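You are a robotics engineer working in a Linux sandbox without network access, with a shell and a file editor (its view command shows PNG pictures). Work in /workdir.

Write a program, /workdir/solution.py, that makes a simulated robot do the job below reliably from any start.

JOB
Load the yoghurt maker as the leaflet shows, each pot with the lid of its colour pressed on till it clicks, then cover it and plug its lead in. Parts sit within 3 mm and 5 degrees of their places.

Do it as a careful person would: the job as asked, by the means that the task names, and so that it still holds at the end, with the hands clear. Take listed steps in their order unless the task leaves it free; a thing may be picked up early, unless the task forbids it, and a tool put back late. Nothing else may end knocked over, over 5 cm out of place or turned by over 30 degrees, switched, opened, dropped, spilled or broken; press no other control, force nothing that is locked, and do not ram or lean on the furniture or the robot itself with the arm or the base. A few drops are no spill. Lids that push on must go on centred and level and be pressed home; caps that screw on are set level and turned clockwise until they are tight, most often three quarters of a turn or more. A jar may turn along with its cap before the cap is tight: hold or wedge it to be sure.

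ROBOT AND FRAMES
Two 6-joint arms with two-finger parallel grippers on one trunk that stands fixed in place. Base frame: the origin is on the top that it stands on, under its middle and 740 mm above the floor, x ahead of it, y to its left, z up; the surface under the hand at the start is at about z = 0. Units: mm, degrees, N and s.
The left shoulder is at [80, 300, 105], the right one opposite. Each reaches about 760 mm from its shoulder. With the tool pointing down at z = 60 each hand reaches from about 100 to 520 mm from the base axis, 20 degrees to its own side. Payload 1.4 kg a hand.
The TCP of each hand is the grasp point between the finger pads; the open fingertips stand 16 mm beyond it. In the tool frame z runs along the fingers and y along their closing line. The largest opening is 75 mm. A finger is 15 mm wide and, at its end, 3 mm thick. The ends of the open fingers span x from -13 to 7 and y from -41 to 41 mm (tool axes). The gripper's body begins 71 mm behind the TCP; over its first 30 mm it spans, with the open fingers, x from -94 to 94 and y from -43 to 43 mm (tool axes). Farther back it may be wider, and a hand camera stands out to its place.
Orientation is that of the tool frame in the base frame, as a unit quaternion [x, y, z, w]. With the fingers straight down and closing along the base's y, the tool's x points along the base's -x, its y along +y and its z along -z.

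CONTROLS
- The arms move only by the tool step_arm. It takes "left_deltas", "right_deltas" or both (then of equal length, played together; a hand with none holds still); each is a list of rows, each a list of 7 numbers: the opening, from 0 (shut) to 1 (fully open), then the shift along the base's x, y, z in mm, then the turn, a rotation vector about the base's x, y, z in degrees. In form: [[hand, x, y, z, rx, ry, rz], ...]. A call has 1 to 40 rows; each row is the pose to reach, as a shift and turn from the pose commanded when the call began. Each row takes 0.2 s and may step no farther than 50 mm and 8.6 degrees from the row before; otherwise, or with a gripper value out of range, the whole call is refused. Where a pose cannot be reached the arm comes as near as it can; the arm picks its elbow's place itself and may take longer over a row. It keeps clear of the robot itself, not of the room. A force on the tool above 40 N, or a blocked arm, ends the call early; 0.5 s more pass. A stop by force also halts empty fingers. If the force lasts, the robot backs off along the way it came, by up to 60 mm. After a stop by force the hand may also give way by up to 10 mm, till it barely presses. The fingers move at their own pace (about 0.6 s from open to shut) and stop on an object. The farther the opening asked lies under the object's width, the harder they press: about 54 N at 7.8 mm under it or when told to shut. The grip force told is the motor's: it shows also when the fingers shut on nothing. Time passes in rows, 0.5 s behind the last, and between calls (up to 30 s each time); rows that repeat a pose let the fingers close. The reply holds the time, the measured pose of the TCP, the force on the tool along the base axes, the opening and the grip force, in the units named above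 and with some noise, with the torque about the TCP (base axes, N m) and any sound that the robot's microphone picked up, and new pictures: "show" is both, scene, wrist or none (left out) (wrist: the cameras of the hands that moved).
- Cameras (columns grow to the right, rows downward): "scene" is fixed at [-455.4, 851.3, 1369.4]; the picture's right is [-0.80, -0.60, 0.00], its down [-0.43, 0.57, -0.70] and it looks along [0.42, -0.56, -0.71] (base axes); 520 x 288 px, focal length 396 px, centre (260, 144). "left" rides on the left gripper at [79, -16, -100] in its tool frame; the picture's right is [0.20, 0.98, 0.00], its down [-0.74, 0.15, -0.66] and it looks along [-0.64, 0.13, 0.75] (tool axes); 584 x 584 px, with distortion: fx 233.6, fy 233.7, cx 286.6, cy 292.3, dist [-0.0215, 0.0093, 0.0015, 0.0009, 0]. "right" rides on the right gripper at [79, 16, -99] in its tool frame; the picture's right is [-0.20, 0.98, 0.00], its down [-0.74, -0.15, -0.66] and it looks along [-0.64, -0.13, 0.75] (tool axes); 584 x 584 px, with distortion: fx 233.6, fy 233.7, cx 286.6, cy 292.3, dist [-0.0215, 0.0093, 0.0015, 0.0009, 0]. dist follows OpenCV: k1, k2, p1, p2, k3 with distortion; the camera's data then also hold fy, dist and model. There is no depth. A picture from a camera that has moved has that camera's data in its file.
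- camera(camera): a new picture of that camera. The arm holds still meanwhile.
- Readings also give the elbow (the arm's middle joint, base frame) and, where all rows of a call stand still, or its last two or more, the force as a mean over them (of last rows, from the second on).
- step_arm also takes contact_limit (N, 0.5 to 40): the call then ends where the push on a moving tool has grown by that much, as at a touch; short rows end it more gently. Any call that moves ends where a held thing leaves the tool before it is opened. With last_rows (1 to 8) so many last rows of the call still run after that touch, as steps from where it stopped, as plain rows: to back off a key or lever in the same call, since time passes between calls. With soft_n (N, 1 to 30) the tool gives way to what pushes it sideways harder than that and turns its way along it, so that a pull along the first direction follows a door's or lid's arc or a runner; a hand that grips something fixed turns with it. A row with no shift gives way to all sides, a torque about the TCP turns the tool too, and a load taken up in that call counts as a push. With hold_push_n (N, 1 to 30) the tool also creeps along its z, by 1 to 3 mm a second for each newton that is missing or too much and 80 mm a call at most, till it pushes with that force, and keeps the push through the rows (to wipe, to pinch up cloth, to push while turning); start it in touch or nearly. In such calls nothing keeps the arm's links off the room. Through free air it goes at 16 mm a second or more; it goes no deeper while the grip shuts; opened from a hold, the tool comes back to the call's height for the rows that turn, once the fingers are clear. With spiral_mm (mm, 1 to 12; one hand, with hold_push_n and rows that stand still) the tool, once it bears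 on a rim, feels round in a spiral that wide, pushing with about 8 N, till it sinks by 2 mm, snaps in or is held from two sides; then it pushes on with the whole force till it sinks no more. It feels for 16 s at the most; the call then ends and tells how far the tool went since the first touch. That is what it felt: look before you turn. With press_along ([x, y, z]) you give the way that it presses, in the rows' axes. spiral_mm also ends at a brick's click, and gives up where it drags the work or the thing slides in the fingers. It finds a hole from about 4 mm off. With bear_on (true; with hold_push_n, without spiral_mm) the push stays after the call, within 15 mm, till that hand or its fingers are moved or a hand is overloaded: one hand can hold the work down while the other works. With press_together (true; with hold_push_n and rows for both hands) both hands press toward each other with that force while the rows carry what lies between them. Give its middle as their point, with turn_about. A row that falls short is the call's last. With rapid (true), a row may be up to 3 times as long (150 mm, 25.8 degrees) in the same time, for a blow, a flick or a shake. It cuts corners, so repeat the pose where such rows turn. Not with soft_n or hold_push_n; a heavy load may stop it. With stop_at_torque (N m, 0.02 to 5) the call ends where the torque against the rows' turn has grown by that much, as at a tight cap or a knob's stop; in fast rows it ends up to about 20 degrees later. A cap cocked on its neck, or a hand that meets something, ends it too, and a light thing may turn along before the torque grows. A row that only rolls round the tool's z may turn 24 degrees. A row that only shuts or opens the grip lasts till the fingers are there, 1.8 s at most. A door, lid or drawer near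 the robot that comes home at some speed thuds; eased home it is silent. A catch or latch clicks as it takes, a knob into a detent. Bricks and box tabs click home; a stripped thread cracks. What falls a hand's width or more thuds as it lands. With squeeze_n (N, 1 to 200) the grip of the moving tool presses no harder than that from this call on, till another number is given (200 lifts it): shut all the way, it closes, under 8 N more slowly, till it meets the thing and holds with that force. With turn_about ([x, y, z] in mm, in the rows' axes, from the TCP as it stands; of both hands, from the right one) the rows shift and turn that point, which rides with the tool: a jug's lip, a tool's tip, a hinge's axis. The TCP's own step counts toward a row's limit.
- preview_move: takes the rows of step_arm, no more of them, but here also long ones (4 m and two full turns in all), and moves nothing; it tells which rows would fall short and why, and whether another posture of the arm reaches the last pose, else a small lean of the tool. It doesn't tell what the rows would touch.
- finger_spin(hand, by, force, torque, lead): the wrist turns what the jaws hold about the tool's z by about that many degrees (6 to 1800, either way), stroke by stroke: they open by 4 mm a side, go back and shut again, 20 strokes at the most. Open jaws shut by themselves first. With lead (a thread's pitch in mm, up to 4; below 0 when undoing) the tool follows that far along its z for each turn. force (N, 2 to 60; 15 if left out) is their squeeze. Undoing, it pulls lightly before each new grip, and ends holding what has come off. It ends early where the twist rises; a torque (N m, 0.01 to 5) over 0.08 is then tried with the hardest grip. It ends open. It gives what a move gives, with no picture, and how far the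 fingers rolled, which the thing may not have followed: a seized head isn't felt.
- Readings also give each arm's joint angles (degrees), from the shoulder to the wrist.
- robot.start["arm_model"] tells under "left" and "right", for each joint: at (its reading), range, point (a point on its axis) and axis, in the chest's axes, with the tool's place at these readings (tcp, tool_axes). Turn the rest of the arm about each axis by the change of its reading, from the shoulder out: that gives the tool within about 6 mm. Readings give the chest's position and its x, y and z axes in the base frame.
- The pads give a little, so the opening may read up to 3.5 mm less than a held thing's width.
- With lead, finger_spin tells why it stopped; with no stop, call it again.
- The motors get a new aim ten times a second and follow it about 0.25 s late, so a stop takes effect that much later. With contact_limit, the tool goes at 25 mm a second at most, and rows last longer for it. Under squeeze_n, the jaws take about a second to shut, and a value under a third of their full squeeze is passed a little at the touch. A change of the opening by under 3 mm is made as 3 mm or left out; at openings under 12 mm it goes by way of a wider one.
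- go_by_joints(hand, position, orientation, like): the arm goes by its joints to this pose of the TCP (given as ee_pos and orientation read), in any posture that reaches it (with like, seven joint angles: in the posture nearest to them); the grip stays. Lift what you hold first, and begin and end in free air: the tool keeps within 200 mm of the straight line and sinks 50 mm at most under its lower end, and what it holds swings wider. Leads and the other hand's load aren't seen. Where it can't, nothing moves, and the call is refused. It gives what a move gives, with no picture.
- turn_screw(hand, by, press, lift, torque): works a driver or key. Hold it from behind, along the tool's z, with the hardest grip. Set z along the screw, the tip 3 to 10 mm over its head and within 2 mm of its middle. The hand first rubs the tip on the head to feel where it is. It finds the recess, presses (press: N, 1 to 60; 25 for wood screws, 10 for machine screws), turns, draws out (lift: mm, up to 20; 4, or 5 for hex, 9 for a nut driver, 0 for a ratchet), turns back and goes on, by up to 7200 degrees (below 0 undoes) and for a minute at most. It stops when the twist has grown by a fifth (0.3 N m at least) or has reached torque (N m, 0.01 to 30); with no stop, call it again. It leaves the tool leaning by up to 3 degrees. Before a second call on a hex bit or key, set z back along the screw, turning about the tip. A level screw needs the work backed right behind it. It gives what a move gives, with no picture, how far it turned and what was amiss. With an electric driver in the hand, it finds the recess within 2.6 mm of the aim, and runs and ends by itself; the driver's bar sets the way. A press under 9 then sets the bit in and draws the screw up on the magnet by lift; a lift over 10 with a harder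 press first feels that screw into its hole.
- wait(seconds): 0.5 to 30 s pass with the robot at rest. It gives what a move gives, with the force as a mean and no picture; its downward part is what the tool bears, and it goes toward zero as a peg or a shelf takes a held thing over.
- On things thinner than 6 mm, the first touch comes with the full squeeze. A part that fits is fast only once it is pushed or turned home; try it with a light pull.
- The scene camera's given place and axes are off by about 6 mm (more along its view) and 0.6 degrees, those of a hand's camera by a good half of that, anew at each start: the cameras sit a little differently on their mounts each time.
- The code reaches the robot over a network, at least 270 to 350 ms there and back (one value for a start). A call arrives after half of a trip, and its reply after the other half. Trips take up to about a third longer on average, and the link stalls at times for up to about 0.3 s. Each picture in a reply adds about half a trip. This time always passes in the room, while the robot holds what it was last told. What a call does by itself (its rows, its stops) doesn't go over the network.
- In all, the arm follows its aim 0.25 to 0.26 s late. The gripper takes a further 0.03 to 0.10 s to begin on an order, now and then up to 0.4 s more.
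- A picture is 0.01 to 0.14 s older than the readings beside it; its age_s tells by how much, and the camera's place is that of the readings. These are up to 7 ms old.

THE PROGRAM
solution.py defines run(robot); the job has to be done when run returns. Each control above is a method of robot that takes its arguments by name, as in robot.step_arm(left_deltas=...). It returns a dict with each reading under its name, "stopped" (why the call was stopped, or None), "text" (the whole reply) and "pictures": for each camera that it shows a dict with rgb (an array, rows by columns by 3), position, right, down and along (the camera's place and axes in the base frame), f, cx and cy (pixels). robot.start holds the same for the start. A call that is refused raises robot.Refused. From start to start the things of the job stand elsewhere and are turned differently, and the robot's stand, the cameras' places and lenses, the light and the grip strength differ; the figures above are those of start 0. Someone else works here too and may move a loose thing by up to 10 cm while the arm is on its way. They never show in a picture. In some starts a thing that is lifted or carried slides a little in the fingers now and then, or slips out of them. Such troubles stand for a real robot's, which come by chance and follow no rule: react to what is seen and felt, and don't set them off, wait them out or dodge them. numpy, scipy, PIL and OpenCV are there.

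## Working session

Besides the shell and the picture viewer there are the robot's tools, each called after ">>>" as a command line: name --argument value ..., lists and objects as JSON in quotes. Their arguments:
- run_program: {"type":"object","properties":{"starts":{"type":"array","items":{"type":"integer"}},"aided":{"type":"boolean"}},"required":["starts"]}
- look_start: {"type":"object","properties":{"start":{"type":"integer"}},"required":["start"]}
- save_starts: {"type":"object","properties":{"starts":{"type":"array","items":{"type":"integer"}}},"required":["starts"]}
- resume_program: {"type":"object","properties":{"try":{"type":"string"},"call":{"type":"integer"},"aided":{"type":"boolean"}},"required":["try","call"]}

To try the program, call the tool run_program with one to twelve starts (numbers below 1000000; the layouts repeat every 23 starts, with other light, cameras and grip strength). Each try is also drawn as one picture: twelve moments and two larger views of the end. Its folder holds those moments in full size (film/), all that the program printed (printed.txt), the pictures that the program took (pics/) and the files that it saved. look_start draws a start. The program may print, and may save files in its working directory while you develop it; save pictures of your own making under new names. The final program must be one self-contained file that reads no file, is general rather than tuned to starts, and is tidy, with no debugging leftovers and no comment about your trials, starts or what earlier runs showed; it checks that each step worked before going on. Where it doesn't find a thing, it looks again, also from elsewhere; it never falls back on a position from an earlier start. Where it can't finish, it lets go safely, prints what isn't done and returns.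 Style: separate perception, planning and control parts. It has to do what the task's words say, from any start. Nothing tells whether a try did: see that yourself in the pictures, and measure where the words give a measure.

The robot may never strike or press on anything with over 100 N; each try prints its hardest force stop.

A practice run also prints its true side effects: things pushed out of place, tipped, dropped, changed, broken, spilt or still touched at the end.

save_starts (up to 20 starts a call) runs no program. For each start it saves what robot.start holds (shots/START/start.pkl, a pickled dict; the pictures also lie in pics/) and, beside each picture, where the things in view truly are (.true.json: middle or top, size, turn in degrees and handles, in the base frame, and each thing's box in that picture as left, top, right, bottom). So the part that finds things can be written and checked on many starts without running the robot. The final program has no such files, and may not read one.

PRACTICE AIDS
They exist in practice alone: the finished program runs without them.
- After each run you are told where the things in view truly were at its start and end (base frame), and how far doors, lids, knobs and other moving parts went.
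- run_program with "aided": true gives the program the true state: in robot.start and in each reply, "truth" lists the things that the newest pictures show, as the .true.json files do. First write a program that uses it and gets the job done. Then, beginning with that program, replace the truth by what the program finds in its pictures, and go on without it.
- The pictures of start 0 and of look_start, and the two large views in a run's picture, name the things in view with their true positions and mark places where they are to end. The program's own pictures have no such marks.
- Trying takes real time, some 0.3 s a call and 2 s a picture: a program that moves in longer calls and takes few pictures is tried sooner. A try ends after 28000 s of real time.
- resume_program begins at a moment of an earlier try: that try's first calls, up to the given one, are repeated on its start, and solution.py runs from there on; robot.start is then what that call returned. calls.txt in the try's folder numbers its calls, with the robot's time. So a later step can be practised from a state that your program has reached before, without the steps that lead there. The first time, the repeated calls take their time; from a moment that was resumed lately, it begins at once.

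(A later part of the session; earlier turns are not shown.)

```bash
cd /workdir && cat src/10_head* src/20_geometry* src/30_view* src/40_shapes*
```

```text
"""Load a yoghurt maker with seven pots, lid them, cover it and plug it in.

The file has five parts: geometry, perception, planning, control and the job.
Units are mm, degrees and N. Poses are 4 x 4 matrices in the base frame.
"""
import math
import re
from dataclasses import dataclass, replace
from functools import cache
from itertools import product

import cv2
import numpy as np
from scipy import ndimage
from scipy.optimize import least_squares
from scipy.spatial.transform import Rotation


class Trouble(Exception):
    """A step did not work out as it should."""


# =============================================================================
# Geometry: poses and the arms' kinematics
# =============================================================================

def turn(axis, angle):
    """Pose that turns about the x (0), y (1) or z (2) axis."""
    c, s = math.cos(math.radians(angle)), math.sin(math.radians(angle))
    i, j = (axis + 1) % 3, (axis + 2) % 3
    pose = np.eye(4)
    pose[i, i], pose[i, j], pose[j, i], pose[j, j] = c, -s, s, c
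    return pose


def shift(x, y, z):
    pose = np.eye(4)
    pose[:3, 3] = x, y, z
    return pose


def twist(vector):
    """Pose from a shift and a rotation vector."""
    pose = shift(*vector[:3])
    pose[:3, :3] = cv2.Rodrigues(np.radians(np.asarray(vector[3:], float)))[0]
    return pose


def untwist(pose):
    return np.r_[pose[:3, 3], Rotation.from_matrix(pose[:3, :3]).as_rotvec(degrees=True)]


def inverse(pose):
    return np.linalg.inv(pose)


def apply(pose, points):
    return np.asarray(points, float) @ pose[:3, :3].T + pose[:3, 3]


def difference(start, end):
    """Shift and rotation vector from one pose to another, in base axes."""
    return np.r_[end[:3, 3] - start[:3, 3], untwist(end @ inverse(start))[3:]]


def moved(pose, change):
    """The inverse of difference."""
    result = twist(np.r_[0, 0, 0, change[3:]]) @ pose
    result[:3, 3] = pose[:3, 3] + change[:3]
    return result


def line(start, end, step=25.0, swing=4.5):
    """Poses along a straight move, without its start."""
    change = difference(start, end)
    count = max(1, math.ceil(length(change[:3]) / step), math.ceil(length(change[3:]) / swing))
    return [moved(start, change * (index + 1) / count) for index in range(count)]


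def sweep(centre, start, end, step=30.0, swing=5.5):
    """Poses along a move that swings round an upright axis, without its start."""
    first, last = bearing(start[:3, 3] - centre), bearing(end[:3, 3] - centre)
    local = inverse(standing(centre, first)) @ start
    change = difference(local, inverse(standing(centre, last)) @ end)
    travel = length(change[:3]) + math.radians(abs(last - first)) * length(local[:2, 3])
    count = max(1, math.ceil(travel / step), math.ceil((length(change[3:]) + abs(last - first)) / swing))
    return [standing(centre, first + (last - first) * part) @ moved(local, change * part)
            for part in np.arange(1, count + 1) / count]


def raised(pose, height):
    return shift(0, 0, height) @ pose


def length(vector):
    return float(np.linalg.norm(vector))


def apart(one, other):
    """Level distance between two places."""
    return math.hypot(one[0] - other[0], one[1] - other[1])


def bearing(vector):
    return math.degrees(math.atan2(vector[1], vector[0]))


def unit(angle):
    """Level unit vector(s) of a bearing."""
    a = np.radians(angle)
    return np.stack([np.cos(a), np.sin(a), np.zeros_like(a)], -1)


def wrap(angle, period=360.0):
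    return (angle + period / 2) % period - period / 2


def lean(pose):
    """Angle between a pose's z axis and the vertical."""
    return math.degrees(math.acos(np.clip(pose[2, 2], -1, 1)))


def standing(place, yaw=0.0):
    return shift(*place) @ turn(2, yaw)


DOWN = np.diag([-1.0, 1.0, -1.0, 1.0])
UP = np.array([0.0, 0.0, 1.0])


def hand_pose(place, heading, tilt, roll=0.0):
    """Fingers down, leant by tilt towards heading; the camera trails behind."""
    return standing(place, heading) @ turn(1, -tilt) @ turn(2, roll) @ DOWN


class Linkage:
    """The six moving joints of one arm."""
    LOW = np.array([-148.0, -88, 15, -88, 2, -118])
    HIGH = np.array([173.0, 118, 175, 88, 178, 118])
    STIFFNESS = np.array([170, 200, 200, 16, 14, 8.7])      # N m per radian
    SHOULDER, UPPER, FORE, RISE, WRIST = (20, 0, 105), 264.0, 245.0, 60.0, 74.0
    TOOL = np.array([44.0, 0.0, 166.3])

    def __init__(self, name):
        self.side = 1 if name == "right" else -1
        self.base = np.array([60.0, -300.0 * self.side, 0.0])

    def frames(self, q):
        """Poses at the shoulder, elbow, forearm's end, wrist and tool."""
        s = self.side
        shoulder = standing(self.base, s * q[0]) @ shift(*self.SHOULDER) @ turn(1, q[1])
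        elbow = shoulder @ shift(0, 0, self.UPPER) @ turn(1, q[2] - 90)
        fore = elbow @ shift(self.FORE, 0, self.RISE) @ turn(1, q[3] - 90)
        wrist = fore @ shift(0, 0, -self.WRIST) @ turn(0, s * (90 - q[4])) @ turn(2, -s * q[5]) @ DOWN
        return shoulder, elbow, fore, wrist, wrist @ shift(*self.TOOL)

    def forward(self, q):
        return self.frames(q)[-1]

    def joints(self, pose):
        """Joint angles for a tool pose, whatever their limits; with a straight elbow if it is too far."""
        wrist = pose[:3, 3] - pose[:3, :3] @ self.TOOL - self.base
        swing = bearing(wrist)
        m = turn(2, -swing) @ pose @ DOWN
        pitch = math.atan2(m[0, 2], m[2, 2])
        x = math.hypot(wrist[0], wrist[1]) - self.SHOULDER[0] + self.WRIST * math.sin(pitch)
        z = wrist[2] - self.SHOULDER[2] + self.WRIST * math.cos(pitch)
        fore = math.hypot(self.FORE, self.RISE)
        cosine = np.clip((x * x + z * z - self.UPPER ** 2 - fore ** 2) / (2 * self.UPPER * fore), -1, 1)
        bend = math.acos(cosine)
        q2 = math.atan2(x, z) - math.atan2(fore * math.sin(bend), self.UPPER + fore * cosine)
        q3 = bend + math.atan2(self.RISE, self.FORE)
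        q5 = math.pi / 2 + self.side * math.asin(np.clip(m[1, 2], -1, 1))
        q6 = -self.side * math.atan2(m[1, 0], m[1, 1])
        return np.degrees([self.side * math.radians(swing), q2, q3, pitch - q2 - q3 + math.pi, q5, q6])

    def room(self, q):
        """How far the joints are from their nearest limit."""
        return min((q - self.LOW).min(), (self.HIGH - q).min())

    def give(self, q, force):
        """How far the motors have to lead the soft joints for the tool to exert a force."""
        tool = self.forward(q)[:3, 3]
        levers = np.array([self.forward(q + step)[:3, 3] - tool for step in np.degrees(np.eye(6) / 1000)])
        return np.degrees(levers @ force / self.STIFFNESS)



# =============================================================================
# Perception: pictures and edge fitting
# =============================================================================

# An edge's tone is the mix of R, G and B that drops from its inside to its outside.
ANY, LIGHT, DARK = (0, 0, 0), (0.33, 0.33, 0.33), (-0.33, -0.33, -0.33)
TONES = {"yellow": (0.7, 0.1, -0.8), "purple": (0.6, -1.0, 0.4), "white": (0.8, 0, 0), "green": (-0.3, 0.9, -1.0)}

# One finger, from its gripping face, and the hand's body, in the tool frame.
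FINGER = np.array([[6.5, 0, 16], [-6.5, 0, 16], [6.5, 2.5, 16], [-6.5, 2.5, 16], [11, 0, -71],
                   [11, 21.5, -57], [11, 21.5, -71], [-62, 0, -66], [-62, 21.5, -66]])
FULL_OPENING = 75.0
PLAY = 0.7      # how far a true edge may lie from that of its shape


def finger_corners(opening):
    return [(FINGER + [0, opening / 2, 0]) * [1, side, 1] for side in (1, -1)]


class View:
    """A hand camera's picture, white-balanced on the grey of the gripper."""
    GREY_PATCH = np.s_[480:580, 262:332]
    BODY = np.s_[392:, 80:505]

    def __init__(self, picture, mount, tool, opening):
        self.picture, self.mount, self.tool, self.opening = picture, mount, tool, opening
        self.focal = np.array([picture["f"], picture.get("fy", picture["f"])])
        self.centre = np.array([picture["cx"], picture["cy"]])
        self.distortion = picture.get("dist", [0.0] * 5)
        rgb = cv2.GaussianBlur(np.asarray(picture["rgb"], np.float32), (0, 0), 0.7)
        grey = rgb[self.GREY_PATCH].mean((0, 1))
        gain = grey.mean() / grey
        self.image = np.minimum(rgb * gain, 255 * gain.min()).astype(np.float32)
        self.classes, self.level = self._classify(grey.mean())
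        self.clear = self._clear_of_hand()
        self.blockers = []

    def _classify(self, grey):
        """Colour class masks, and the table's brightness."""
        red, green, blue = cv2.split(self.image + 12)
        a, b = np.log(red / green), np.log(blue / green)
        table = (a < -0.2) & (np.abs(b) < 0.12)
        level = float(np.median(green[table])) if table.sum() > 3000 else 2.3 * grey + 12
        neutral = (np.abs(a) < 0.17) & (np.abs(b) < 0.2)
        masks = {"table": table,
                 "yellow": (b < -0.33) & (a > -0.2) & (a < 0.33) & (red > 0.55 * level),
                 "purple": (b > 0.2) & (a > 0.08),
                 "green": (a < -0.25) & (b < -0.14),
                 "pale": neutral & (red > 0.7 * level),
                 "white": neutral & (red > min(1.05 * level, 215)),
                 "dark": neutral & (green < 0.62 * level)}
        return {name: mask.astype(np.float32) for name, mask in masks.items()}, level

    def _clear_of_hand(self):
        hand = np.zeros(self.image.shape[:2], np.uint8)
        for corners in finger_corners(self.opening):
            pixels = self.project(apply(self.tool, corners))
            cv2.fillConvexPoly(hand, cv2.convexHull(np.round(pixels).astype(np.int32)), 1)
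        hand[self.BODY] = 1
        hand[[0, -1]] = hand[:, [0, -1]] = 1
        return 1 - cv2.dilate(hand, np.ones((7, 7), np.uint8)).astype(np.float32)

    @property
    def camera(self):
        return self.tool @ self.mount

    @property
    def eye(self):
        return self.camera[:3, 3]

    def project(self, points):
        camera = self.camera
        local = (np.asarray(points, float) - camera[:3, 3]) @ camera[:3, :3]
        depth = np.maximum(local[..., 2], 1e-3)
        x, y = np.clip(local[..., 0] / depth, -2, 2), np.clip(local[..., 1] / depth, -2, 2)
        k1, k2, p1, p2, k3 = self.distortion
        r = x * x + y * y
        lens = np.stack([x * k + 2 * p1 * x * y + p2 * (r + 2 * x * x),
                         y * k + p1 * (r + 2 * y * y) + 2 * p2 * x * y], -1)
        return lens * self.focal + self.centre

    @staticmethod
    def sample(layer, pixels, how=cv2.INTER_LINEAR):
        grid = np.asarray(pixels, np.float32)
        flat = grid.reshape(-1, grid.shape[-2], 2)
        return cv2.remap(layer, flat, None, how).reshape(grid.shape[:-1] + layer.shape[2:])

    def sees(self, points):
        """Which points are in the picture and hidden by neither hand nor blockers."""
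        seen = self.sample(self.clear, self.project(points)) > 0.99
        for pose, radius, height in self.blockers:
            local = inverse(pose)
            seen &= ~crosses_cylinder(apply(local, self.eye), apply(local, points), radius, height)
        return seen

    def share(self, name, points):
        """Share of the visible points that are of a colour class; nan if most are hidden."""
        seen = self.sees(points)
        if seen.mean() < 0.35:
            return math.nan
        return float(self.sample(self.classes[name], self.project(points))[seen].mean())

    def find_edges(self, pixels, normals, tones, reach):
        """Offsets along the normals to the best edge within reach, and its contrast."""
        steps = np.arange(-reach - 1.25, reach + 1.3, 0.25)
        profile = self.sample(self.image, pixels[:, None] + normals[:, None] * steps[:, None], cv2.INTER_CUBIC)
        drop = profile[:, :-8] - profile[:, 8:]
        toned = np.einsum("nsc,nc->ns", drop, tones)
        strength = np.where(tones.any(1)[:, None], toned, np.linalg.norm(drop, axis=2) / 1.7) / self.level
        before, at, after = strength[:, :-2], strength[:, 1:-1], strength[:, 2:]
        steps = steps[5:-5]
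        peaks = np.where((at >= before) & (at > after), at, 0)
        best = np.arange(len(at)), np.argmax(peaks * np.exp(-0.6 * (steps / reach) ** 2), 1)
        bend = np.minimum(before[best] - 2 * at[best] + after[best], -1e-9)
        return steps[best[1]] + np.clip((before[best] - after[best]) / bend, -1, 1) / 8, peaks[best]


def crosses_cylinder(eye, points, radius, height):
    """Which sight lines from the eye to the points pass through an upright cylinder."""
    ray = points - eye
    a = np.maximum(ray[..., 0] ** 2 + ray[..., 1] ** 2, 1e-9)
    b = ray[..., :2] @ eye[:2] / a
    root = np.sqrt(np.maximum(b * b - (eye[:2] @ eye[:2] - radius ** 2) / a, 0))
    rise = np.where(np.abs(ray[..., 2]) < 1e-9, 1e-9, ray[..., 2])
    foot, top = -eye[2] / rise, (height - eye[2]) / rise
    enter = np.maximum(np.maximum(-b - root, np.minimum(foot, top)), 0)
    leave = np.minimum(np.minimum(-b + root, np.maximum(foot, top)), 1)
    return leave > enter


def edge(start, end, tone, count=8):
    """Samples of a straight edge that has its inside on the left, as rows (point, tangent, tone)."""
    start, end = np.asarray(start, float), np.asarray(end, float)
    points = start + np.outer((np.arange(count) + 1) / (count + 1), end - start)
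    return np.c_[points, np.tile(np.r_[(end - start) / length(end - start), tone], (count, 1))]


def arc(radius, z, tone, eye=None, side=0, centre=(0, 0, 0), count=48):
    """Samples of a level circle: all of it, or its side that faces (1) or shuns (-1) the eye."""
    angles = np.arange(count) * 360 / count
    points = np.add(centre, radius * unit(angles)) + z * UP
    rows = np.c_[points, unit(angles + 90), np.tile(tone, (count, 1))]
    if side:
        sight = (eye - points) / np.linalg.norm(eye - points, axis=1)[:, None]
        rows = rows[side * (sight * unit(angles)).sum(1) > 0.03]
    return rows


@dataclass
class Fit:
    pose: np.ndarray
    share: float        # of the visible edge samples that the picture confirms
    count: int          # of confirmed samples

    @property
    def score(self):
        return self.share * self.count


def best_fit(fits):
    return max(fits, key=lambda fit: fit.score)


def fit_edges(view, shape, start, freedom, reaches=(8, 5, 3, 2), faint=0.03, masked=True):
    """Move a shape from its start pose till its edges lie on those of the picture.

    shape(eye) gives the edge samples seen from an eye in its own frame; freedom holds
    the expected errors of the start pose, as a shift and a turn in that frame.
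    """
    freedom = np.maximum(np.asarray(freedom, float), 1e-3)
    x, nudges = np.zeros(6), np.eye(6) * 0.01
    for reach in reaches:
        pose = start @ twist(x)
        rows = shape(apply(inverse(pose), view.eye))
        if masked and len(rows):
            rows = rows[view.sees(apply(pose, rows[:, :3]))]
        if len(rows) < 6:
            return Fit(start, 0.0, 0)
        points = rows[:, :3]
        pixels = view.project(apply(pose, points))
        along = view.project(apply(pose, points + 0.1 * rows[:, 3:6])) - pixels
        normals = along[:, ::-1] * [-1, 1] / np.maximum(np.linalg.norm(along, axis=1), 1e-9)[:, None]
        offsets, contrast = view.find_edges(pixels, normals, rows[:, 6:], reach)
        slopes = np.stack([((view.project(apply(start @ twist(x + nudge), points)) - pixels) * normals).sum(1)
                           for nudge in nudges], 1) / 0.01
        step, scale = np.zeros(6), max(0.5, reach / 4)
        for width in (4, 2, 1, 1):
            misses = offsets - slopes @ step
            weights = (contrast > faint) / (1 + (misses / (scale * width)) ** 2) / (2 * scale) ** 2
            information = slopes.T @ (slopes * weights[:, None]) + np.diag(freedom ** -2)
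            step = np.linalg.solve(information, slopes.T @ (weights * offsets) - x / freedom ** 2)
        x = x + step
    tolerance = np.clip(PLAY * view.focal[0] / np.linalg.norm(apply(pose, points) - view.eye, axis=1), 0.8, 1.6)
    good = (contrast > faint) & (np.abs(offsets - slopes @ step) < tolerance)
    return Fit(start @ twist(x), float(good.mean()), int(good.sum()))


def finger_edges(_eye):
    """The outline of the fully open fingers."""
    near, far, outer = [6.55, 37.5, 15.9], [-6.5, 37.5, 15.9], [6.55, 40, 15.9]
    bend, root, knee, hip = [-16.6, 37.5, 1.6], [-41.2, 37.5, -35.2], [9, 43.4, -14.2], [10.4, 52.7, -40]
    rows = np.vstack([edge(near, far, DARK, 3), edge(far, bend, DARK, 5), edge(bend, root, DARK, 9),
                      edge(knee, outer, DARK, 8), edge(hip, knee, DARK, 10), edge(outer, near, DARK, 1)])
    return np.vstack([rows, rows * [1, -1, 1, -1, 1, -1, 1, 1, 1]])


def measure_mount(views):
    """The camera's true place on the hand, from where the open fingers show in the pictures."""
    errors = []
    for view in views:
        fit = fit_edges(view, finger_edges, view.tool, [3.3, 3.3, 3.5, 0.35, 0.35, 0.35],
                        (16, 12, 8, 5, 3, 2), masked=False)
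        if fit.share > 0.6:
            errors.append(untwist(inverse(fit.pose) @ view.camera @ inverse(views[0].mount)))
    if not errors:
        raise Trouble("the fingers are not to be seen in the hand camera")
    return twist(np.median(errors, 0)) @ views[0].mount


# =============================================================================
# Perception: the shapes of the things
# =============================================================================

# A thing's frame lies in the middle of its foot. The maker's x points to its socket, the plug's to its nose.
RADIUS = {"pot": 27.3, "lid": 28.0, "maker": 115.0, "cover": 107.0, "plug": 24.0}
HEIGHT = {"pot": 64.0, "lid": 16.0, "maker": 52.0, "cover": 84.0, "plug": 16.0}
MIDDLE = {"pot": 58.0, "lid": 8.0, "maker": 44.0, "cover": 75.0, "plug": 8.0}
WELLS = np.vstack([np.zeros(3), 72 * unit(np.arange(6) * 60.0)])
WELL_FLOOR, DECK, FILL_LEVEL, LID_SEAT = 24.0, 44.0, 58.0, 76.5
PLUG_SEAT = standing((149.0, 0.0, 14.0), 180)
PLUG_NOSE = 11.0
PLUG_BOXES = [((-15.6, -9.4, 0.5), (15.6, 9.4, 15.6)), ((15, -6.8, 4.5), (26.8, 6.8, 11.5)),
              ((-27, -3.5, 5), (-15, 3.5, 11))]


@dataclass(eq=False)
class Thing:
    kind: str
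    colour: str
    pose: np.ndarray
    error: float = 10.0     # how far its place may be off
    support: float = 0.0    # how much the pictures vouch for it

    @property
    def place(self):
        return self.pose[:3, 3]

    @property
    def name(self):
        return f"{self.colour} {self.kind}" if self.kind in ("pot", "lid") else self.kind

    @property
    def blocker(self):
        """The cylinder that it hides things behind."""
        if self.kind == "cover":
            return raised(self.pose, 60), 16.0, 24.0
        return self.pose, RADIUS[self.kind], HEIGHT[self.kind]

    @property
    def solids(self):
        """Upright cylinders (x, y, radius, top) that fill it out."""
        parts = {"maker": [(0, 0, 115, 48), (117, 0, 20, 36), (0, 85, 45, 42)],
                 "cover": [(0, 0, 107, 52), (0, 0, 85, 61), (0, 0, 16, 84)], "plug": [(0, 0, 14, 16)]}
        return [(*apply(self.pose, (x, y, 0))[:2], radius, self.place[2] + top)
                for x, y, radius, top in parts.get(self.kind, [(0, 0, RADIUS[self.kind], HEIGHT[self.kind])])]

    def edges(self, eye):
        """Samples of its edges that show from an eye in its own frame."""
        if self.kind in ("pot", "lid"):
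            return (pot_edges if self.kind == "pot" else lid_edges)(eye, self.colour)
        return {"maker": maker_edges, "cover": cover_edges, "plug": plug_edges}[self.kind](eye)


def flanks(radius, foot, top, tone, eye, count=4):
    """The two upright outlines of a cylinder."""
    half = math.degrees(math.acos(min(1.0, radius / length(eye[:2]))))
    left, right = radius * unit(bearing(eye) - half), radius * unit(bearing(eye) + half)
    return np.vstack([edge(left + top * UP, left + foot * UP, tone, count),
                      edge(right + foot * UP, right + top * UP, tone, count)])


def lid_edges(eye, colour):
    tone = TONES[colour]
    return np.vstack([arc(27.6, 14.7, tone, eye, -1), arc(27.6, 0.5, tone, eye, 1)])


def pot_edges(eye, colour):
    """The yoghurt's surface and the label. A white label is faint, so the yoghurt's foot stands in for it."""
    tone = np.array(TONES[colour])
    rows = [arc(21.5, FILL_LEVEL, TONES["white"], eye, -1), flanks(27.3, 23.8, 44.1, tone, eye)]
    if colour != "white":
        return np.vstack(rows + [arc(27.3, 44.1, -tone, eye, 1), arc(27.3, 23.8, tone, eye, 1)])
    rows.append(arc(21.5, FILL_LEVEL, LIGHT, eye, 1, count=24))
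    if eye[2] > 1.8 * length(eye[:2]):
        return np.vstack(rows + [arc(27.3, 23.8, tone, eye, 1)])
    return np.vstack(rows + [arc(23.1, 2.5, tone, eye, 1), flanks(25.1, 7, 21, tone, eye, 3)])


def held_pot_edges(eye, colour):
    """In the hand's shadow the yoghurt may be darker than what lies behind it, but any label shows well."""
    tone = np.array(TONES[colour])
    return np.vstack([arc(21.5, FILL_LEVEL, ANY, eye, -1, count=32), arc(27.3, 44.1, -tone, eye, 1),
                      arc(27.3, 23.8, tone, eye, 1), arc(23.1, 2.5, ANY, eye, 1, count=16)])


def maker_edges(eye):
    rows = [arc(114.7, 51.3, ANY, eye, -1, count=90)]
    for well in WELLS:
        rows += [arc(29.7, DECK, ANY, eye, 1, well, 30), arc(28.2, 41.2, ANY, eye, -1, well, 30)]
    return np.vstack(rows)


def knob_edges(eye):
    return np.vstack([arc(14.0, 83.8, ANY, eye, -1, count=32), flanks(15.7, 69.5, 82.5, ANY, eye, 6),
                      arc(11.7, 60.3, (-0.6, 0, -0.6), eye, 1, count=32)])


def cover_edges(eye):
    return np.vstack([knob_edges(eye), arc(107.0, 0.5, (0, -0.5, -0.5), eye, 1, count=40)])


def crosses_box(eye, points, low, high):
    """Which sight lines through the points meet a box, before or behind them."""
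    ray = points - eye
    ray = np.where(np.abs(ray) < 1e-9, 1e-9, ray)
    one, other = (low - eye) / ray, (high - eye) / ray
    return np.minimum(one, other).max(1) < np.maximum(one, other).min(1)


def box_outline(boxes, tone, eye, spacing):
    """The outline of a group of boxes, each given by two opposite corners."""
    rows = [np.zeros((0, 9))]
    for (low, high), axis, out_i, out_j in product(boxes, range(3), (-1, 1), (-1, 1)):
        i, j = (axis + 1) % 3, (axis + 2) % 3
        start = np.array(low, float)
        start[i], start[j] = (high if out_i > 0 else low)[i], (high if out_j > 0 else low)[j]
        end = start.copy()
        end[axis] = high[axis]
        faces_i, faces_j = (eye - start)[i] * out_i > 0, (eye - start)[j] * out_j > 0
        if faces_i == faces_j:
            continue
        if (out_i * out_j > 0) != faces_i:
            start, end = end, start
        part = edge(start, end, tone, max(1, int(length(end - start) / spacing) - 1))
        for other in boxes:
            if other != (low, high):
                part = part[~crosses_box(eye, part[:, :3], np.subtract(other[0], 0.7), np.add(other[1], 0.7))]
        rows.append(part)
    return np.vstack(rows)


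def plug_edges(eye):
    return box_outline(PLUG_BOXES, (0, -0.5, -0.5), eye, 2.5)


def boss_edges(eye):
    """The outline of the socket's boss where it stands out against the table."""
    rows = box_outline([((105, -16.7, 8.7), (132.4, 16.7, 35.3))], TONES["white"], eye, 1.5)
    return rows[~crosses_cylinder(eye, eye + 2 * (rows[:, :3] - eye), RADIUS["maker"] + 1.5, HEIGHT["maker"] + 1)]


def stack_edges(parts, eye):
    """The edges of things that stand together in the maker's frame and hide each other."""
    every = []
    for part in parts:
        rows = part.edges(apply(inverse(part.pose), eye))
        rows[:, :3], rows[:, 3:6] = apply(part.pose, rows[:, :3]), rows[:, 3:6] @ part.pose[:3, :3].T
        for other in parts:
            if other is not part and other.kind in ("pot", "lid"):
                rows = rows[~crosses_cylinder(eye - other.place, rows[:, :3] - other.place,
                                              RADIUS[other.kind], HEIGHT[other.kind])]
        every.append(rows)
    return np.vstack(every)


def rings(radii, z, count=16):
    return np.vstack([radius * unit(np.arange(count) * 360 / count) + z * UP for radius in radii])


def front(radius, levels, eye):
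    """Points on the side of a cylinder that faces the eye."""
    return np.vstack([radius * unit(bearing(eye) + np.linspace(-50, 50, 9)) + z * UP for z in levels])


def looks_right(view, thing):
    """Whether the picture has the thing's colours where they belong."""
    eye = apply(inverse(thing.pose), view.eye)
    colour = "pale" if thing.colour == "white" else thing.colour

    def share(name, points):
        return view.share(name, apply(thing.pose, points))

    if thing.colour == "white" and eye[2] - MIDDLE[thing.kind] > 3.5 * length(eye[:2]):
        return False    # from straight above, any pot looks like a white lid
    on_table = not share("table", front(39, (0,), eye)) < 0.35
    if thing.kind == "pot":
        label = front(27, (28, 34, 40), eye)
        if thing.colour == "white":
            labelled = on_table and share("table", label) < 0.3 and share("yellow", label) + share("purple", label) < 0.1
        else:
            labelled = share(colour, label) > 0.5
        return labelled and share("pale", rings((6, 12, 17), FILL_LEVEL)) > 0.85
    if thing.kind == "lid":
        return on_table and share(colour, rings((6, 13, 19, 24), 15)) > 0.85
    if thing.kind == "cover":
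        return (share("green", front(14, (71, 75, 79), eye)) > 0.6 and share("green", rings((45, 70, 95), 55)) < 0.15
                and not share("table", front(107, (8, 20, 32), eye)) < 0.5)
    beside = [(x, y, 0) for x in (-12, 0, 12, 24) for y in (-30, 30)]
    return share("dark", rings((3, 6), 16, 8)) > 0.8 and share("table", beside) > 0.45
```

```bash
cd /workdir && cat src/45_find* src/50_calibrate* src/55_scene*
```

```text
# =============================================================================
# Perception: finding things in pictures
# =============================================================================

CELL, SIGHT = 5.0, 880.0
GRID = np.stack(np.meshgrid(np.arange(-120, 950, CELL), np.arange(-900, 901, CELL), [0.0], indexing="ij"), -1)[:, :, 0]


def overhead(view, name, z):
    """A colour class as seen from above on a level plane, and where that plane is seen."""
    pixels = view.project(GRID + z * UP)
    seen = view.sample(view.clear, pixels) * (np.linalg.norm(GRID - view.eye, axis=2) < SIGHT)
    return view.sample(view.classes[name], pixels) * seen, seen


def overhead_of_all(views, name, z):
    parts = [overhead(view, name, z) for view in views]
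    seen = sum(part[1] for part in parts)
    return sum(part[0] for part in parts) / np.maximum(seen, 1), np.minimum(seen, 1)


def ring_share(layer, inner, outer, least=0.5):
    """For each cell, the class's share in a ring round it; nan where too little is seen."""
    steps = np.arange(-(outer // CELL), outer // CELL + 1) * CELL
    distance = np.hypot(*np.meshgrid(steps, steps))
    kernel = ((distance >= inner) & (distance <= outer)).astype(np.float32)
    hits, seen = (cv2.filter2D(part, -1, kernel / kernel.sum(), borderType=cv2.BORDER_CONSTANT) for part in layer)
    return np.where(seen > least, hits / np.maximum(seen, 1e-6), np.nan)


def peaks(score, least, apart, most):
    """Places of the best local maxima of a score over the grid."""
    score = cv2.GaussianBlur(np.nan_to_num(score, nan=0.0), (0, 0), 1)
    cells = np.argwhere((score == ndimage.maximum_filter(score, int(apart / CELL))) & (score > least))
    places = []
    for cell in sorted(map(tuple, cells), key=lambda cell: -score[cell]):
        if all(length(GRID[cell] - other) > apart / 2 for other in places):
            places.append(GRID[cell])
    return places[:most]


def round_spots(view, name, z, radius, most, margin=8):
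    """Places where a colour class fills a disc and little of the ring round it, the nearest first."""
    layer = overhead(view, name, z)
    inside, around = ring_share(layer, 0, radius), ring_share(layer, radius + margin, radius + margin + 8, 0.3)
    return sorted(peaks(np.where(inside > 0.6, inside - around, 0), 0.3, 45, most),
                  key=lambda place: length(place - view.eye))


def pot_spots(view):
    """Places with a white disc over them, or with a pale top over something that stands out on the table."""
    table = overhead(view, "table", 6)
    upright = (ring_share(table, 0, 18) < 0.3) & (ring_share(overhead(view, "pale", FILL_LEVEL), 0, 17) > 0.8)
    feet = peaks(np.where(upright, ring_share(table, 31, 39), 0), 0.3, 45, 12)
    return round_spots(view, "white", FILL_LEVEL, 19, 14) + feet


@dataclass(eq=False)
class Sighting:
    """One thing in one picture."""
    view: View
    kind: str
    colour: str
    local: np.ndarray   # its middle in the camera's frame
    yaw: float
    share: float

    @property
    def place(self):
        """Where its sight line puts its foot on the table."""
        ray = self.view.camera[:3, :3] @ self.local
        return (self.view.eye + ray * (MIDDLE[self.kind] - self.view.eye[2]) / ray[2]) * [1, 1, 0]

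    @property
    def error(self):
        """How far that place may be off."""
        return 1 + 0.008 * length(self.local) ** 2 / max(self.view.eye[2] - MIDDLE[self.kind], 1)


def sighting(view, thing, share):
    local = apply(inverse(view.camera) @ thing.pose, MIDDLE[thing.kind] * UP)
    return Sighting(view, thing.kind, thing.colour, local, bearing(thing.pose[:, 0]), share)


def reaches_for(view, place, doubt):
    """Search widths in pixels that narrow down from a doubt in mm."""
    widest = 2 + 1.2 * doubt * view.focal[0] / length(view.eye - place)
    return [reach for reach in (24, 16, 10, 6, 4) if reach < widest + 2] + [3, 2, 2]


def fit_standing(view, thing, doubt, rise):
    """A thing on the table as this picture has it, with the share of its edges found; None if it is not there."""
    freedom = [doubt, doubt, rise, 0, 0, 12 if thing.kind == "plug" else 0]
    fit = fit_edges(view, thing.edges, thing.pose, freedom, reaches_for(view, thing.place, doubt))
    found = replace(thing, pose=fit.pose)
    if fit.share > 0.63 and fit.count >= 14 and abs(found.place[2]) < 4 + 3 * rise and looks_right(view, found):
        return found, fit.share
    return None


def plug_ways(view, place):
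    """The likeliest turns of a plug lying here: its lead leaves at the tail."""
    def evidence(yaw):
        pose = standing(place, yaw)
        body = [(x, y, 10) for x in (-12, 0, 12) for y in (-6, 0, 6)] + [(22, 0, 8), (-22, 0, 8), (-30, 0, 5)]
        around = [(x, y, 4) for x in (-10, 0, 10) for y in (-19, 19)] + [(40, y, 4) for y in (-8, 0, 8)]
        return np.nan_to_num(view.share("dark", apply(pose, body)) - view.share("dark", apply(pose, around)))

    best = max(range(0, 360, 15), key=evidence)
    return best, best + 180


def has_lead(view, plug):
    """Whether more that is dark lies behind the plug than before it."""
    def dark(x):
        points = [(x * ahead, y, 4) for ahead in (36, 42, 48, 54) for y in range(-14, 15, 2)]
        return np.nan_to_num(1 - view.share("table", apply(plug.pose, points)))

    return dark(-1) > dark(1) + 0.03


def candidates(view):
    """Guesses at things in a picture, as lists of alternatives."""
    for place in pot_spots(view):
        label = place + front(27, (28, 34, 40), view.eye - place)
        colours = [colour for colour in ("yellow", "purple") if view.share(colour, label) > 0.15] or ["white"]
        yield [Thing("pot", colour, standing(place)) for colour in colours]
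    for colour in ("yellow", "purple", "white"):
        for place in round_spots(view, colour, 10, 26, 8):
            yield [Thing("lid", colour, standing(place))]
    for place in round_spots(view, "green", MIDDLE["cover"], 13, 4, 20):
        yield [Thing("cover", "green", standing(place))]
    for place in round_spots(view, "dark", 10, 9, 4, 22):
        yield [Thing("plug", "dark", standing(place, yaw)) for yaw in plug_ways(view, place)]


def find_things(view, slack):
    """Sightings of loose things; slack is the doubt in the camera's tilt, in degrees."""
    found, blockers = [], list(view.blockers)
    for guesses in candidates(view):
        rise = 1.5 + math.radians(slack) * length(guesses[0].place - view.eye)
        fits = [fit for fit in (fit_standing(view, guess, rise + 8, rise) for guess in guesses)
                if fit and (fit[0].kind != "plug" or has_lead(view, fit[0]))]
        if fits:
            thing, share = max(fits, key=lambda fit: fit[1])
            found.append(sighting(view, thing, share))
            view.blockers.append(thing.blocker)
    view.blockers = blockers
    return found


def group(sightings, gate):
    """Sort sightings into groups that show the same thing."""
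    groups = []
    for one in sorted(sightings, key=lambda one: one.error):
        near = [(length(one.place - members[0].place), index) for index, members in enumerate(groups)
                if (members[0].kind, members[0].colour) == (one.kind, one.colour)
                and all(other.view is not one.view for other in members)]
        if near and min(near)[0] < gate(one):
            groups[min(near)[1]].append(one)
        else:
            groups.append([one])
    return groups


def fit_maker(view, pose, doubt, shape=maker_edges):
    """The maker's pose in this view, starting from one that may be off by doubt."""
    return fit_edges(view, shape, pose, [doubt, doubt, 2.5, 0.6, 0.6, doubt * 0.7], reaches_for(view, pose[:3, 3], doubt))


def socket_evidence(views, pose):
    """How well a boss and, a quarter turn on, a panel stand out from the maker in this pose."""
    boss = [[x, y, 28.0] for x in (120, 124, 128) for y in (-9, 0, 9)]
    panel = [[x, 119.0, z] for x in (-30, -20, -10, 0, 10, 20, 30) for z in (14, 22, 30)]
    beside = [[x, y, 28.0] for x in (124, 128) for y in (-32, -28, 28, 32)]
    score = 0.0
    for view in views:
        kept, view.blockers = view.blockers, [(pose, RADIUS["maker"], HEIGHT["maker"])]
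        score += np.nan_to_num(view.share("table", apply(pose, beside)) - 2 * view.share("table", apply(pose, boss)))
        score += np.nan_to_num(2 * view.share("green", apply(pose, panel)))
        view.blockers = kept
    return score


def find_maker(views):
    """The empty maker's pose, or None."""
    inside = ring_share(overhead_of_all(views, "pale", DECK), 0, 100)
    around = ring_share(overhead_of_all(views, "table", DECK), 125, 150, 0.3)
    for place in peaks(np.where(inside > 0.6, inside + around, 0), 0.9, 150, 3):
        whole = apply(standing(place), rings((50, 100), DECK))
        best = max(views, key=lambda view: view.sees(whole).mean() / length(view.eye - place))
        fit = max((fit_maker(best, standing(place, yaw), 12) for yaw in range(0, 60, 10)), key=lambda fit: fit.count)
        if fit.share > 0.55 and fit.count > 60:
            pose = standing(fit.pose[:3, 3] * [1, 1, 0], bearing(fit.pose[:, 0]))
            return max((pose @ turn(2, 60 * k) for k in range(6)), key=lambda pose: socket_evidence(views, pose))
    return None


def maker_sightings(views, pose):
    """For every other outer well, its sightings in the views that show the maker well."""
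    fits = [(view, fit_maker(view, pose, 6)) for view in views]
    return [[sighting(view, Thing("maker", "white", fit.pose @ shift(*well)), fit.share)
             for view, fit in fits if fit.share > 0.55 and fit.count > 70] for well in WELLS[1::2]]


# =============================================================================
# Perception: where the arms truly are
# =============================================================================

class Calibration:
    """An arm's camera mount, the offsets of its six joints and the shift and tilt of its foot."""
    EXPECTED = np.array([0.7, 0.8, 0.8, 2.5, 2.0, 2.5, 7.0, 4.0, 3.0, 0.4, 0.8])

    def __init__(self, linkage):
        self.linkage, self.mount = linkage, None
        self.adopt(np.zeros(len(self.EXPECTED)))

    def adopt(self, offsets):
        self.offsets = offsets.copy()
        base = shift(*self.linkage.base)
        self.foot = base @ twist(np.r_[offsets[6:], 0]) @ inverse(base)
        self.unfoot = inverse(self.foot)

    def tool(self, joints):
        """The true tool pose at these joint readings."""
        return self.foot @ self.linkage.forward(joints + self.offsets[:6])

    def joints(self, tool):
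        """The joint readings at which the tool truly has this pose."""
        return self.linkage.joints(self.unfoot @ tool) - self.offsets[:6]

    def room(self, tool):
        """How far the joints stay from their limits in this pose; below zero if it is out of reach."""
        true = self.linkage.joints(self.unfoot @ tool)
        return min(self.linkage.room(true - self.offsets[:6]), true[2] - self.linkage.LOW[2])


def calibrate(shots, groups):
    """Set the joint offsets so that all sightings of each thing agree.

    shots maps each view to its arm's calibration and the joints as they were read.
    """
    arms = list(dict.fromkeys(arm for arm, _ in shots.values()))
    views = list(shots)
    every = [(index, one) for index, members in enumerate(groups) for one in members]
    if not every:
        return
    thing = np.array([index for index, _ in every])
    shot = np.array([views.index(one.view) for _, one in every])
    local = np.array([one.local for _, one in every])
    height = np.array([MIDDLE[one.kind] for _, one in every])
    distance = np.linalg.norm(local, axis=1)[:, None]
    doubt = np.array([[{"maker": 0.01, "lid": 0.02}.get(one.kind, 0.05)] for _, one in every])
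    across, along = 1 + 0.006 * distance, 1 + doubt * distance * (1 + distance / 400)
    split = len(Calibration.EXPECTED) * len(arms)

    def set_offsets(x):
        for arm, offsets in zip(arms, x[:split].reshape(len(arms), -1)):
            arm.adopt(offsets)
        for view, (arm, joints) in shots.items():
            view.tool = arm.tool(joints)

    def misses(x):
        set_offsets(x)
        cameras = np.array([view.camera for view in views])[shot]
        ray = np.einsum("nij,nj->ni", cameras[:, :3, :3], local / distance)
        miss = cameras[:, :3, 3] + ray * distance - np.c_[x[split:].reshape(-1, 2)[thing], height]
        deep = ray * (miss * ray).sum(1)[:, None]
        scaled = (miss - deep) / across + deep / along
        softened = scaled / (1 + (scaled ** 2).sum(1)[:, None] / 9) ** 0.35
        return np.r_[softened.ravel(), x[:split] / np.tile(Calibration.EXPECTED, len(arms))]

    start = np.concatenate([arm.offsets for arm in arms] + [members[0].place[:2] for members in groups])
    set_offsets(least_squares(misses, start, max_nfev=25, x_scale="jac").x)


def calibrate_by_survey(shots):
    """Calibrate the arms on the things that a round of pictures shows. Returns the maker's pose, or None."""
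    views = list(shots)

    def repeated(sightings, gate):
        return [members for members in group(sightings, gate) if len(members) > 1]

    coloured = [one for view in views for one in find_things(view, 3) if one.colour in ("yellow", "purple")]
    calibrate(shots, repeated(coloured, lambda one: 20 + 6 * one.error))
    calibrate(shots, repeated(coloured, lambda one: 20 + 3 * one.error))
    maker = find_maker(views)
    if maker is None:
        return None
    wells = [members for members in maker_sightings(views, maker) if members]
    for view in views:
        view.blockers = [(maker, RADIUS["maker"], HEIGHT["maker"])]
    sightings = [one for view in views for one in find_things(view, 1)]
    for view in views:
        view.blockers = []
    calibrate(shots, wells + repeated(sightings, lambda one: 15 + 2 * one.error))
    return find_maker(views)


# =============================================================================
# Perception: the map of the table
# =============================================================================

def pose_in_hand(tool, thing):
    """How a standing thing sits between the fingers that have just shut on it, in the tool frame."""
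    heading = bearing(np.cross(tool[:3, 1], UP))
    yaw = heading + 180 if thing.kind == "plug" else heading
    pose = inverse(tool) @ standing(thing.place, yaw)
    up = pose[:3, 2] * [1, 0, 1] / math.hypot(pose[0, 2], pose[2, 2])
    across = np.array([0.0, math.copysign(1, pose[1, 1]), 0.0])
    pose[:3, :3], pose[1, 3] = np.transpose([np.cross(across, up), across, up]), 0.0
    return pose


def measure_load(view, load):
    """Update a held thing's pose in the tool frame: it can slide along the fingers and pivot between them."""
    pivot = shift(0, 0, MIDDLE[load.kind] - 8)

    def shape(eye):
        eye = apply(pivot, eye)
        rows = held_pot_edges(eye, load.colour) if load.kind == "pot" else load.edges(eye)
        return rows - np.r_[pivot[:3, 3], np.zeros(6)]

    def fit_from(x, z, doubt, reaches):
        start = view.tool @ load.pose @ pivot @ shift(x, 0, z)
        return fit_edges(view, shape, start, [doubt, 0.3, doubt, 0, doubt, 0], reaches)

    kept = fit_from(0, 0, 1.5, (4, 3, 2, 2))
    slid = best_fit(fit_from(x, z, 3, (8, 5, 3, 2, 2)) for x, z in product((-8, -4, 0, 4, 8), (-12, -8, -4, 0, 4)))
    fit = slid if slid.score > 1.15 * kept.score else kept
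    if fit.share > 0.55:
        load.pose = inverse(view.tool) @ fit.pose @ inverse(pivot)


class Scene:
    """What the pictures so far tell: the maker, what is in it, the loose things and the bare table."""

    def __init__(self):
        self.maker = None
        self.fitted = []    # things in or on the maker, posed in its frame
        self.loose = []
        self.hints = []     # places where something went missing
        self.bare = np.zeros(GRID.shape[:2], bool)

    def on_maker(self, part):
        return replace(part, pose=self.maker.pose @ part.pose)

    def things(self):
        """Everything known, posed in the base frame."""
        return self.loose + [self.maker] + [self.on_maker(part) for part in self.fitted] if self.maker else self.loose

    def solids(self, without=()):
        return [solid for thing in self.things() if thing not in without for solid in thing.solids]

    def of_kind(self, kind, colour):
        """The loose things of this sort that are worth going to."""
        things = [thing for thing in self.loose if (thing.kind, thing.colour) == (kind, colour)]
        most = max((thing.support for thing in things), default=0)
        return [thing for thing in things if thing.support > min(0.5 * most, 0.7)]

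    def take_in(self, view, held=None):
        """Bring the map up to date with a picture."""
        view.blockers = [thing.blocker for thing in self.things() + [held] if thing and thing not in self.loose]
        self.loose = [thing for thing in self.loose if not self._is_gone(view, thing)]
        for one in find_things(view, 0.7):
            self._add(one)
        view.blockers = []
        table, seen = overhead(view, "table", 0)
        near = np.linalg.norm(GRID - view.eye, axis=2) < 2.3 * view.eye[2]
        self.bare |= ndimage.binary_erosion((table > 0.7) & (seen > 0.9) & near, iterations=2)

    @staticmethod
    def _is_gone(view, thing):
        size = 6 if thing.kind in ("cover", "plug") else 16
        if length(view.eye - thing.place) > 25 * size or thing.error > size:
            return False
        return view.share("table", apply(thing.pose, rings((size, 1.5 * size), MIDDLE[thing.kind]))) > 0.9

    def _add(self, one):
        if apart(one.place, self.maker.place) < RADIUS["maker"] + 15:
            return
        pose, support = standing(one.place, one.yaw), one.share / one.error ** 0.5
        for thing in sorted(self.loose, key=lambda thing: length(thing.place - one.place)):
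            gate = min(70, 15 + 2 * (thing.error + one.error))
            if (thing.kind, thing.colour) == (one.kind, one.colour) and apart(thing.place, one.place) < gate:
                thing.support += support
                if one.error < max(thing.error, 3.5):
                    thing.pose, thing.error = pose, one.error
                return
        if one.error < 5:
            self.loose = [thing for thing in self.loose if "plug" in (thing.kind, one.kind)
                          or apart(thing.place, one.place) > RADIUS[thing.kind] + RADIUS[one.kind] - 20]
        self.loose.append(Thing(one.kind, one.colour, pose, one.error, support))

    def confirm(self, view, thing, doubt):
        """Measure a loose thing in a close picture. False if it is not where it was."""
        view.blockers = [other.blocker for other in self.things() if other is not thing and other.error < 8]
        fit = fit_standing(view, thing, doubt, 5.0)
        view.blockers = []
        if fit:
            thing.pose, thing.error, thing.support = fit[0].pose, 1.5, thing.support + 1
        return bool(fit)

    def forget(self, thing):
        self.loose = [other for other in self.loose if other is not thing]
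        self.hints.append(thing.place)

    def lifted(self, thing):
        self.loose.remove(thing)
        self.bare |= np.linalg.norm(GRID - thing.place, axis=2) < RADIUS[thing.kind] + 15

    def track_maker(self, view, held=None, doubt=5.0):
        """Measure the maker, with what stands in it, in a close picture. False if it does not show."""
        parts = [Thing("maker", "white", np.eye(4))] + [part for part in self.fitted if part.kind in ("pot", "lid")]

        def fit_from(x, y, doubt):
            return fit_maker(view, shift(x, y, 0) @ self.maker.pose, doubt, lambda eye: stack_edges(parts, eye))

        view.blockers = [held.blocker] if held else []
        fit = best_fit([fit_from(0, 0, doubt / 2), fit_from(0, 0, doubt)])
        if fit.share < 0.57:    # it may have been moved
            steps = range(-105, 106, 15)
            fit = best_fit([fit] + [fit_from(x, y, 10) for x, y in product(steps, steps) if math.hypot(x, y) < 112])
        view.blockers = []
        if fit.share < 0.43 or fit.count < 35:
            return False
        self.maker.pose = standing(apply(fit.pose, DECK * UP) - DECK * UP, bearing(fit.pose[:, 0]))
        return True

    def track_socket(self, view, held):
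        """Measure the socket's boss from above."""
        view.blockers = [(held.pose, 18.0, HEIGHT["plug"])]
        fits = [fit_edges(view, boss_edges, self.maker.pose, [doubt, doubt, 0.3, 0, 0, 0.3], reaches)
                for doubt, reaches in ((2, (5, 3, 2, 2)), (6, (20, 14, 10, 6, 4, 3, 2)))]
        view.blockers = []
        fit = max(fits, key=lambda fit: fit.count)
        if fit.share > 0.55 and fit.count > 15:
            self.maker.pose = fit.pose
        return fit.share > 0.55 and fit.count > 15

    def admit(self, view, part):
        """Count a part, posed in the maker's frame, as fitted if the picture shows it there."""
        thing = self.on_maker(part)
        fit = fit_edges(view, thing.edges, thing.pose, [3, 3, 2, 0, 0, 0], (8, 5, 3, 2))
        if fit.share > 0.3:
            self.fitted.append(part)
        return fit.share > 0.3

    def has_room(self, thing, place):
        return all(apart(solid, place) > solid[2] + RADIUS[thing.kind] + 8 for solid in self.solids([thing]))

    def free_spots(self, thing):
        """Places on the bare table with room for the thing and for fingers round it."""
        bare = self.bare if thing.kind != "cover" else ndimage.binary_closing(self.bare, iterations=5)
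        room = ndimage.distance_transform_edt(bare, CELL)
        for x, y, radius, _ in self.solids([thing]):
            room = np.minimum(room, np.hypot(GRID[..., 0] - x, GRID[..., 1] - y) - radius - 25)
        return GRID[::3, ::3][room[::3, ::3] > RADIUS[thing.kind] - 4]
```

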